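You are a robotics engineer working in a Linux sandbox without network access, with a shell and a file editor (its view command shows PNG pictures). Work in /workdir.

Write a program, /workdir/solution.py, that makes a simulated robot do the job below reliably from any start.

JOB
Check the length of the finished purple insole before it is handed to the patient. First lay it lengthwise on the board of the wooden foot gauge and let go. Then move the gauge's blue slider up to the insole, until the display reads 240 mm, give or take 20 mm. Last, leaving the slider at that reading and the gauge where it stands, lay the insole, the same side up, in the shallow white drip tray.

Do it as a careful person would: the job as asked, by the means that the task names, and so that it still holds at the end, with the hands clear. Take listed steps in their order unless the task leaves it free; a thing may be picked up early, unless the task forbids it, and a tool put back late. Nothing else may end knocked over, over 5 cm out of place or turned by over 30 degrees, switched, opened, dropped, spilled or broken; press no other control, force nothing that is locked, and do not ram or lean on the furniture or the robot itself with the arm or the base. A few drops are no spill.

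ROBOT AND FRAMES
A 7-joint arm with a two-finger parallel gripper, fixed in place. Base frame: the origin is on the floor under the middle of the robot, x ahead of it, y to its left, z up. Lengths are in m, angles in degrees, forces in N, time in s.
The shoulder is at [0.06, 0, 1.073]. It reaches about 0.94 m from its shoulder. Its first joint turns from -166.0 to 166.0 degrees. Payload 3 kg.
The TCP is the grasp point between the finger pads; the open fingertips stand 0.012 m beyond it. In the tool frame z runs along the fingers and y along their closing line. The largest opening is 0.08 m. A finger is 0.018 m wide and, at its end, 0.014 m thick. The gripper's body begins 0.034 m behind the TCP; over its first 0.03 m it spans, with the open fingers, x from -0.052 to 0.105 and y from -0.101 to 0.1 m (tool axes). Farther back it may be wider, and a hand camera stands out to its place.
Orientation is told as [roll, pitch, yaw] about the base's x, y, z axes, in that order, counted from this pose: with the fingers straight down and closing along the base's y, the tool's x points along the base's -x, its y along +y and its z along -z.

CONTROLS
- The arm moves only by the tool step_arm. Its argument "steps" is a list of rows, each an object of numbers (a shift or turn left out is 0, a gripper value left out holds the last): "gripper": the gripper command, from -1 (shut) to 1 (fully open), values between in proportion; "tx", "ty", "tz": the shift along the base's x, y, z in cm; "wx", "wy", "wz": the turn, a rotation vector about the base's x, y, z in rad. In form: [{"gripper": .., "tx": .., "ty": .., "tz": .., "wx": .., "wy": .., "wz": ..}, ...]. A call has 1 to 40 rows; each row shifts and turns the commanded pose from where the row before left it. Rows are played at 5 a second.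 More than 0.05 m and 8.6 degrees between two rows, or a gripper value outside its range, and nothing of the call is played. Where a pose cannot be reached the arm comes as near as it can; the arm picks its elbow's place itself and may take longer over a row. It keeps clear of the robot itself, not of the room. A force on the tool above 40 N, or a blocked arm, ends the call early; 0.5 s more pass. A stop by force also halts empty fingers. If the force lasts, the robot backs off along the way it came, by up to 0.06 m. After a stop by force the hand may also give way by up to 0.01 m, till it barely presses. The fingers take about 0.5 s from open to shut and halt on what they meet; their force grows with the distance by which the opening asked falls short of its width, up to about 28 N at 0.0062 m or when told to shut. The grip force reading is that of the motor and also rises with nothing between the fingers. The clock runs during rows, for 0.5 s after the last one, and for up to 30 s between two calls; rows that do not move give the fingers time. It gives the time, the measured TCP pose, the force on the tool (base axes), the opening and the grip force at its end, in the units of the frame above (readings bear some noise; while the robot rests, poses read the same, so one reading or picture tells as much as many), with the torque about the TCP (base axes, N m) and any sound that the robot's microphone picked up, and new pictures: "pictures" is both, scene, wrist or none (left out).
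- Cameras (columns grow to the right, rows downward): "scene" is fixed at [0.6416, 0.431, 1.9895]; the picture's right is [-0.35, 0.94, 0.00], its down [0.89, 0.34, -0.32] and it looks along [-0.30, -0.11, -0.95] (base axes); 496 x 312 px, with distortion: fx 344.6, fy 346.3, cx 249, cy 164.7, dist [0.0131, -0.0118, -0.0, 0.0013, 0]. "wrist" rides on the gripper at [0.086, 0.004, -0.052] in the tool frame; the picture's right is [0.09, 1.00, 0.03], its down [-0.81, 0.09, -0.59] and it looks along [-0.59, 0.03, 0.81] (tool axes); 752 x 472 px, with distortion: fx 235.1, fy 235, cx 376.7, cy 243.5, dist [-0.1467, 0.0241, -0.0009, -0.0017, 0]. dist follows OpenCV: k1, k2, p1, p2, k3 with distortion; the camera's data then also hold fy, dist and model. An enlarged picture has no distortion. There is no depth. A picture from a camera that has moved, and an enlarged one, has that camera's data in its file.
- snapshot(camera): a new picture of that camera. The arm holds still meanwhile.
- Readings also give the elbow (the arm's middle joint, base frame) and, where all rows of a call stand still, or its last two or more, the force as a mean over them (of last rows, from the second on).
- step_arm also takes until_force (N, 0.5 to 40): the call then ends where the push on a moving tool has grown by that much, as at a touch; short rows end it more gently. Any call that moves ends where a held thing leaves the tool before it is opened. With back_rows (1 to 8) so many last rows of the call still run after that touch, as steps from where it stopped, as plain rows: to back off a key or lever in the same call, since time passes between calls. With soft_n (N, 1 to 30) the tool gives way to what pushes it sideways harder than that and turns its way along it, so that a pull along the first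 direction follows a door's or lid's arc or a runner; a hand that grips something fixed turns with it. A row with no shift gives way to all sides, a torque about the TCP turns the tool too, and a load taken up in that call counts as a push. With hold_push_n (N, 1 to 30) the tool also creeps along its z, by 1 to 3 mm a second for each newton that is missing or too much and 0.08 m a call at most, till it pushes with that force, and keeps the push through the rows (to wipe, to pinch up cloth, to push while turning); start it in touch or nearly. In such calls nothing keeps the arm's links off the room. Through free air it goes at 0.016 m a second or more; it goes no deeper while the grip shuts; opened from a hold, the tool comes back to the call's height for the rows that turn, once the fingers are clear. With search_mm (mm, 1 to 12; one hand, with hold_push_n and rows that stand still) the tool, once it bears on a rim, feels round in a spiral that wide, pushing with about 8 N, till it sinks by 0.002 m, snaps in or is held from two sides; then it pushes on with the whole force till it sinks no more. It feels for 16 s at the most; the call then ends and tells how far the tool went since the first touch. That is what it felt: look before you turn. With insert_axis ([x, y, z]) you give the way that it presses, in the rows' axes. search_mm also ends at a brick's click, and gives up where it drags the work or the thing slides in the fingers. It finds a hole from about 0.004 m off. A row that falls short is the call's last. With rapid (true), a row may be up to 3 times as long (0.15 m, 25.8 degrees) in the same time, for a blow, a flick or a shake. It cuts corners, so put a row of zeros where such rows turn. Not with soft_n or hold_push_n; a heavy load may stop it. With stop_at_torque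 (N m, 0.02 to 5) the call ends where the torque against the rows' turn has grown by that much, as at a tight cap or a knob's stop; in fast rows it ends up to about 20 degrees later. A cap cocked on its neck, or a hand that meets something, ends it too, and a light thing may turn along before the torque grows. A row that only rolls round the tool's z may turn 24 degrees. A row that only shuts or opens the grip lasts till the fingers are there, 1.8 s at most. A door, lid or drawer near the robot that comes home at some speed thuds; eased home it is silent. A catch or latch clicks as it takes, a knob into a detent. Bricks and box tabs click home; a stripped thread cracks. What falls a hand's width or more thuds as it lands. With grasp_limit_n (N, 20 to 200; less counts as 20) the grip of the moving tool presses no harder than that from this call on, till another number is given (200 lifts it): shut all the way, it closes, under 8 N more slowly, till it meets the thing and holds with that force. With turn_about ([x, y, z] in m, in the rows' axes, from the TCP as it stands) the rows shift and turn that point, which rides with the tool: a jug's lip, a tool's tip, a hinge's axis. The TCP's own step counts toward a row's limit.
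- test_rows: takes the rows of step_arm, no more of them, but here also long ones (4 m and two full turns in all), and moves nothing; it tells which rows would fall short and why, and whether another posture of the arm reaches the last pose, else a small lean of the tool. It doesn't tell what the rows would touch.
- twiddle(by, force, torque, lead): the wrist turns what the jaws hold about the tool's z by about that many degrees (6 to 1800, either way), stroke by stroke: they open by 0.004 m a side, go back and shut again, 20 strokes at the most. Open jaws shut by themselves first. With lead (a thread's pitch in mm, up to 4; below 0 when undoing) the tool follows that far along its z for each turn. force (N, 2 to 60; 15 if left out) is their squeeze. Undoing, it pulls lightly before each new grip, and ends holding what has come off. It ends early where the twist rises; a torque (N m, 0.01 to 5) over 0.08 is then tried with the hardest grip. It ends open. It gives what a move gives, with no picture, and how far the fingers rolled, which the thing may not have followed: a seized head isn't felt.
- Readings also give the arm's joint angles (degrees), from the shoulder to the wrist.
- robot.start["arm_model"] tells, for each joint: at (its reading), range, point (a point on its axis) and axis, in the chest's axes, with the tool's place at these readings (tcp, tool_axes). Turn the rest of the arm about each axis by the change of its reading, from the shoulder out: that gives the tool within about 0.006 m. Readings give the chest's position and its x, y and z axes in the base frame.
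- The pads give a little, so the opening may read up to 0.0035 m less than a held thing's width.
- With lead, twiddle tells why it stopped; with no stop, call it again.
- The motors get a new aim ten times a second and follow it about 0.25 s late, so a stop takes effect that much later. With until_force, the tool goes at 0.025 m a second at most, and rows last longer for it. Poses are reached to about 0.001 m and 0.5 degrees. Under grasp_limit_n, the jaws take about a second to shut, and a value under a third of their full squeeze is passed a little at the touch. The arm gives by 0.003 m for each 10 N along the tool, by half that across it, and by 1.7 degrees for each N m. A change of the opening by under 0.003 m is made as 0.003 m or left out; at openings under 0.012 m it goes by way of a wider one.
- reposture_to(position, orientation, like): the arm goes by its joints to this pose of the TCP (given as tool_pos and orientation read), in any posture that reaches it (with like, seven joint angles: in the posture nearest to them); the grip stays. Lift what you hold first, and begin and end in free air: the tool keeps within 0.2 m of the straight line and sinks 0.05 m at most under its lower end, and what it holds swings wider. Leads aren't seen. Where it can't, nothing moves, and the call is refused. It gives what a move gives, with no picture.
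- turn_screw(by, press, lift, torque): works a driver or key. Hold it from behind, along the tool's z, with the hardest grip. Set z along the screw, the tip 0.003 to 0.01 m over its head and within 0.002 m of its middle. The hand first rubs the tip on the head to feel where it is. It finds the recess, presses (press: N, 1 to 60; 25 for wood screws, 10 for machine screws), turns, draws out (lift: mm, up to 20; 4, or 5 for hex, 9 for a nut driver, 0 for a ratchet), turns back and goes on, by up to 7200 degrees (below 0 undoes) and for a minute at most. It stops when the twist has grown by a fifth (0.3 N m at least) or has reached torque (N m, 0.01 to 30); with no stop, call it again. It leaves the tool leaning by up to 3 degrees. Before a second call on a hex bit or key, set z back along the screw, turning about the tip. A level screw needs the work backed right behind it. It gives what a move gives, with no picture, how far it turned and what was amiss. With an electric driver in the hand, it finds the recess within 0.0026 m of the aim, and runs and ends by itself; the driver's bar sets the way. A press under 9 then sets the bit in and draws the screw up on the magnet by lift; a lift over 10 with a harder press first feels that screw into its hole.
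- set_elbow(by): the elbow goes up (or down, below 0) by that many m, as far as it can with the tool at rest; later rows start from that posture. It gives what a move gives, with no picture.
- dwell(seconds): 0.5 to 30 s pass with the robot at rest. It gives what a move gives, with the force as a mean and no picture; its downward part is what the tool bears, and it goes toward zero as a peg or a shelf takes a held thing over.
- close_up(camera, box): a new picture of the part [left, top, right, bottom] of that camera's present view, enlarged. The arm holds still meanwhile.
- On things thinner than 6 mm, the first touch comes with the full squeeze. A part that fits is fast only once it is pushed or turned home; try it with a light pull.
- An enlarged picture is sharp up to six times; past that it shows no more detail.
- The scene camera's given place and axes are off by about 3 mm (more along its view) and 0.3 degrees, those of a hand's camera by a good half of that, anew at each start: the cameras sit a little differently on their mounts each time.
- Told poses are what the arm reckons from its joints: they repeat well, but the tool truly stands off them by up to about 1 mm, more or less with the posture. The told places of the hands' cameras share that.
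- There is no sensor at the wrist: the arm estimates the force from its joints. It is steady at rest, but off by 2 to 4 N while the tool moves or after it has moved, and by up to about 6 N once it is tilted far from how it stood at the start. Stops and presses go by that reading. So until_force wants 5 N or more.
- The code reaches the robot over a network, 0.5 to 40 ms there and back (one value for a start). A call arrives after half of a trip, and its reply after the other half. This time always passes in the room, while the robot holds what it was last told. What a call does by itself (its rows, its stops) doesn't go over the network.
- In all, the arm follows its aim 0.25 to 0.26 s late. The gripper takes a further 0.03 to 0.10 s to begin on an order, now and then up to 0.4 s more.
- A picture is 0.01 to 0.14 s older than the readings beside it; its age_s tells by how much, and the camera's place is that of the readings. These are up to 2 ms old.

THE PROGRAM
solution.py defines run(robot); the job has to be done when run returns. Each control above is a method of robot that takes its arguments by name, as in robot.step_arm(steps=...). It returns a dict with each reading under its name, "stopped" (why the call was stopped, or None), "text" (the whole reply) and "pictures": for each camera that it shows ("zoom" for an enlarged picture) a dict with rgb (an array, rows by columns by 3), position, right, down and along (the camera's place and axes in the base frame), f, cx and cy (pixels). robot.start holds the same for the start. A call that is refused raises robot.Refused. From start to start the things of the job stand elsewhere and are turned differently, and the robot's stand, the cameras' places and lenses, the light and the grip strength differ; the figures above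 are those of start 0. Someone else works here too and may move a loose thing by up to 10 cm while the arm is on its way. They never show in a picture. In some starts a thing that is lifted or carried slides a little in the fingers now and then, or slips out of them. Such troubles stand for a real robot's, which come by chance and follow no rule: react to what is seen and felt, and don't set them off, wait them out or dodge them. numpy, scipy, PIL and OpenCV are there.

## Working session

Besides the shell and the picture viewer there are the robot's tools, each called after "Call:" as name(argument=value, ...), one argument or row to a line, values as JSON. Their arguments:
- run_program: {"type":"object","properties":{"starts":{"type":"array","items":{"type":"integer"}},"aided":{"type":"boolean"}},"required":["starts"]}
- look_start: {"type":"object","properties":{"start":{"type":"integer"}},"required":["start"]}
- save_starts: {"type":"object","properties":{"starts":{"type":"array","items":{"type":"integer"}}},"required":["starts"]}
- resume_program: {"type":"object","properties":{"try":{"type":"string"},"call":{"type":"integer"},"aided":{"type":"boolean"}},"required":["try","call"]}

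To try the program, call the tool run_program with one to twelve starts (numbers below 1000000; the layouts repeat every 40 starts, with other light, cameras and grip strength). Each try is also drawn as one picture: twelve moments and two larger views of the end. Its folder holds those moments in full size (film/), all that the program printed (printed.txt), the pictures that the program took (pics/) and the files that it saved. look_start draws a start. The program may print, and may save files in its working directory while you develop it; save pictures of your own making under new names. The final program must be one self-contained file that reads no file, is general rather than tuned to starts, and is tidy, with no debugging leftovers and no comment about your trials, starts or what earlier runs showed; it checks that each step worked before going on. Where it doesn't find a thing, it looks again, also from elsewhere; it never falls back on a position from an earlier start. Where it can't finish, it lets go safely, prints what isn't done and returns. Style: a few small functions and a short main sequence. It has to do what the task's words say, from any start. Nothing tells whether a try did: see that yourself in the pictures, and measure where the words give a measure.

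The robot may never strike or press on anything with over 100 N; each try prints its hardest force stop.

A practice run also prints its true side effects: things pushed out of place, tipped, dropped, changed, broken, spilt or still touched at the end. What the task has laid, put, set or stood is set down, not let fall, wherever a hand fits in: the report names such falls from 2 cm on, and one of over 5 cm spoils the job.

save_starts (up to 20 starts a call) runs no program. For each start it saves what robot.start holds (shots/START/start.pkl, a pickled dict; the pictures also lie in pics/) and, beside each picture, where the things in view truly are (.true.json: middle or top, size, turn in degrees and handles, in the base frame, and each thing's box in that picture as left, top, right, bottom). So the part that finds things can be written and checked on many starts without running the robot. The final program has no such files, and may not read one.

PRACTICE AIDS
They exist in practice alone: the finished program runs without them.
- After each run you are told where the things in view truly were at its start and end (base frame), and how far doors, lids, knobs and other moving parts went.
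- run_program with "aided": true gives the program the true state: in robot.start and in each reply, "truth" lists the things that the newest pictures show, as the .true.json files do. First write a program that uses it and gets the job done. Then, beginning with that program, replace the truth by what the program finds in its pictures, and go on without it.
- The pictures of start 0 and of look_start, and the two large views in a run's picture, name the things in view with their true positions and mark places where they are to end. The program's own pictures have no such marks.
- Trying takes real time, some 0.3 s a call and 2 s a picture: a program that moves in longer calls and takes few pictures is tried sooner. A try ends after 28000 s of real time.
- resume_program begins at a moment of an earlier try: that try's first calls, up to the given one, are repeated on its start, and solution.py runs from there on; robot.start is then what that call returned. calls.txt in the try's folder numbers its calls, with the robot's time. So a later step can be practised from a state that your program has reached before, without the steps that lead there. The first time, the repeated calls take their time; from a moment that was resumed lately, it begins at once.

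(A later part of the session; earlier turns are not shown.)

```bash
cd /workdir && cmp solution.py dev/sol.py && echo same && wc -l solution.py && python3 -m py_compile solution.py && ls runs | grep '^031' && for d in runs/031_*; do echo "== $d"; cat $d/printed.txt; done; ls runs/031_start406352
```

```text
same
726 solution.py
031_start401243
031_start406352
031_start413961
031_start442996
031_start4497
031_start465850
031_start630215
031_start781252
031_start86611
031_start888647
031_start912909
031_start927667
== runs/031_start401243
Done: the gauge reads 239 mm and the insole lies in the tray.
== runs/031_start406352
Trouble: stopped in row 7: the held thing left the tool; the commanded pose is now the measured one
Trouble: stopped in row 7: the held thing left the tool; the commanded pose is now the measured one
Trouble: stopped in row 4: the held thing left the tool; the commanded pose is now the measured one
Done: the gauge reads 240 mm and the insole lies in the tray.
== runs/031_start413961
Done: the gauge reads 239 mm and the insole lies in the tray.
== runs/031_start442996
Done: the gauge reads 239 mm and the insole lies in the tray.
== runs/031_start4497
Done: the gauge reads 240 mm and the insole lies in the tray.
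== runs/031_start465850
Done: the gauge reads 237 mm and the insole lies in the tray.
== runs/031_start630215
Trouble: stopped in row 6: the held thing left the tool; the commanded pose is now the measured one
Done: the gauge reads 239 mm and the insole lies in the tray.
== runs/031_start781252
Done: the gauge reads 240 mm and the insole lies in the tray.
== runs/031_start86611
Done: the gauge reads 240 mm and the insole lies in the tray.
== runs/031_start888647
Trouble: stopped in row 3: the held thing left the tool; the commanded pose is now the measured one
Trouble: the insole does not sit well in the fingers
Done: the gauge reads 238 mm and the insole lies in the tray.
== runs/031_start912909
Done: the gauge reads 239 mm and the insole lies in the tray.
== runs/031_start927667
Done: the gauge reads 240 mm and the insole lies in the tray.
calls.txt
film
film.png
pics
printed.txt
solution.py
```

View /workdir/runs/031_start406352/film.png

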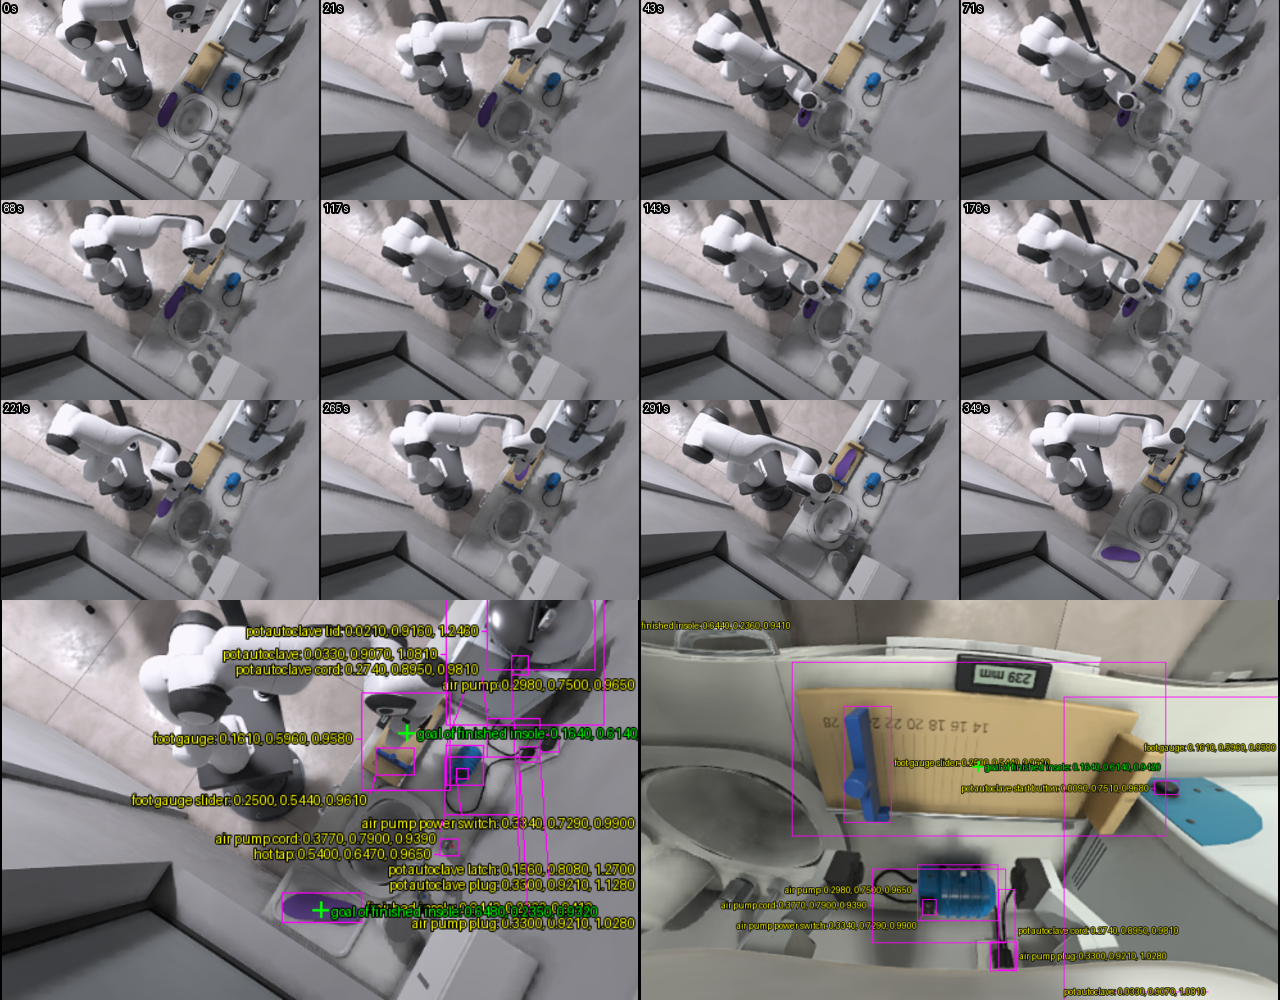

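```bash
cd /workdir && for d in runs/031_*; do cmp solution.py $d/solution.py || echo "differs: $d"; done; echo checked; grep -nE "open\(|pickle|truth|imwrite|\.save\(" solution.py || echo "no file or truth use"
```

```text
checked
no file or truth use
```

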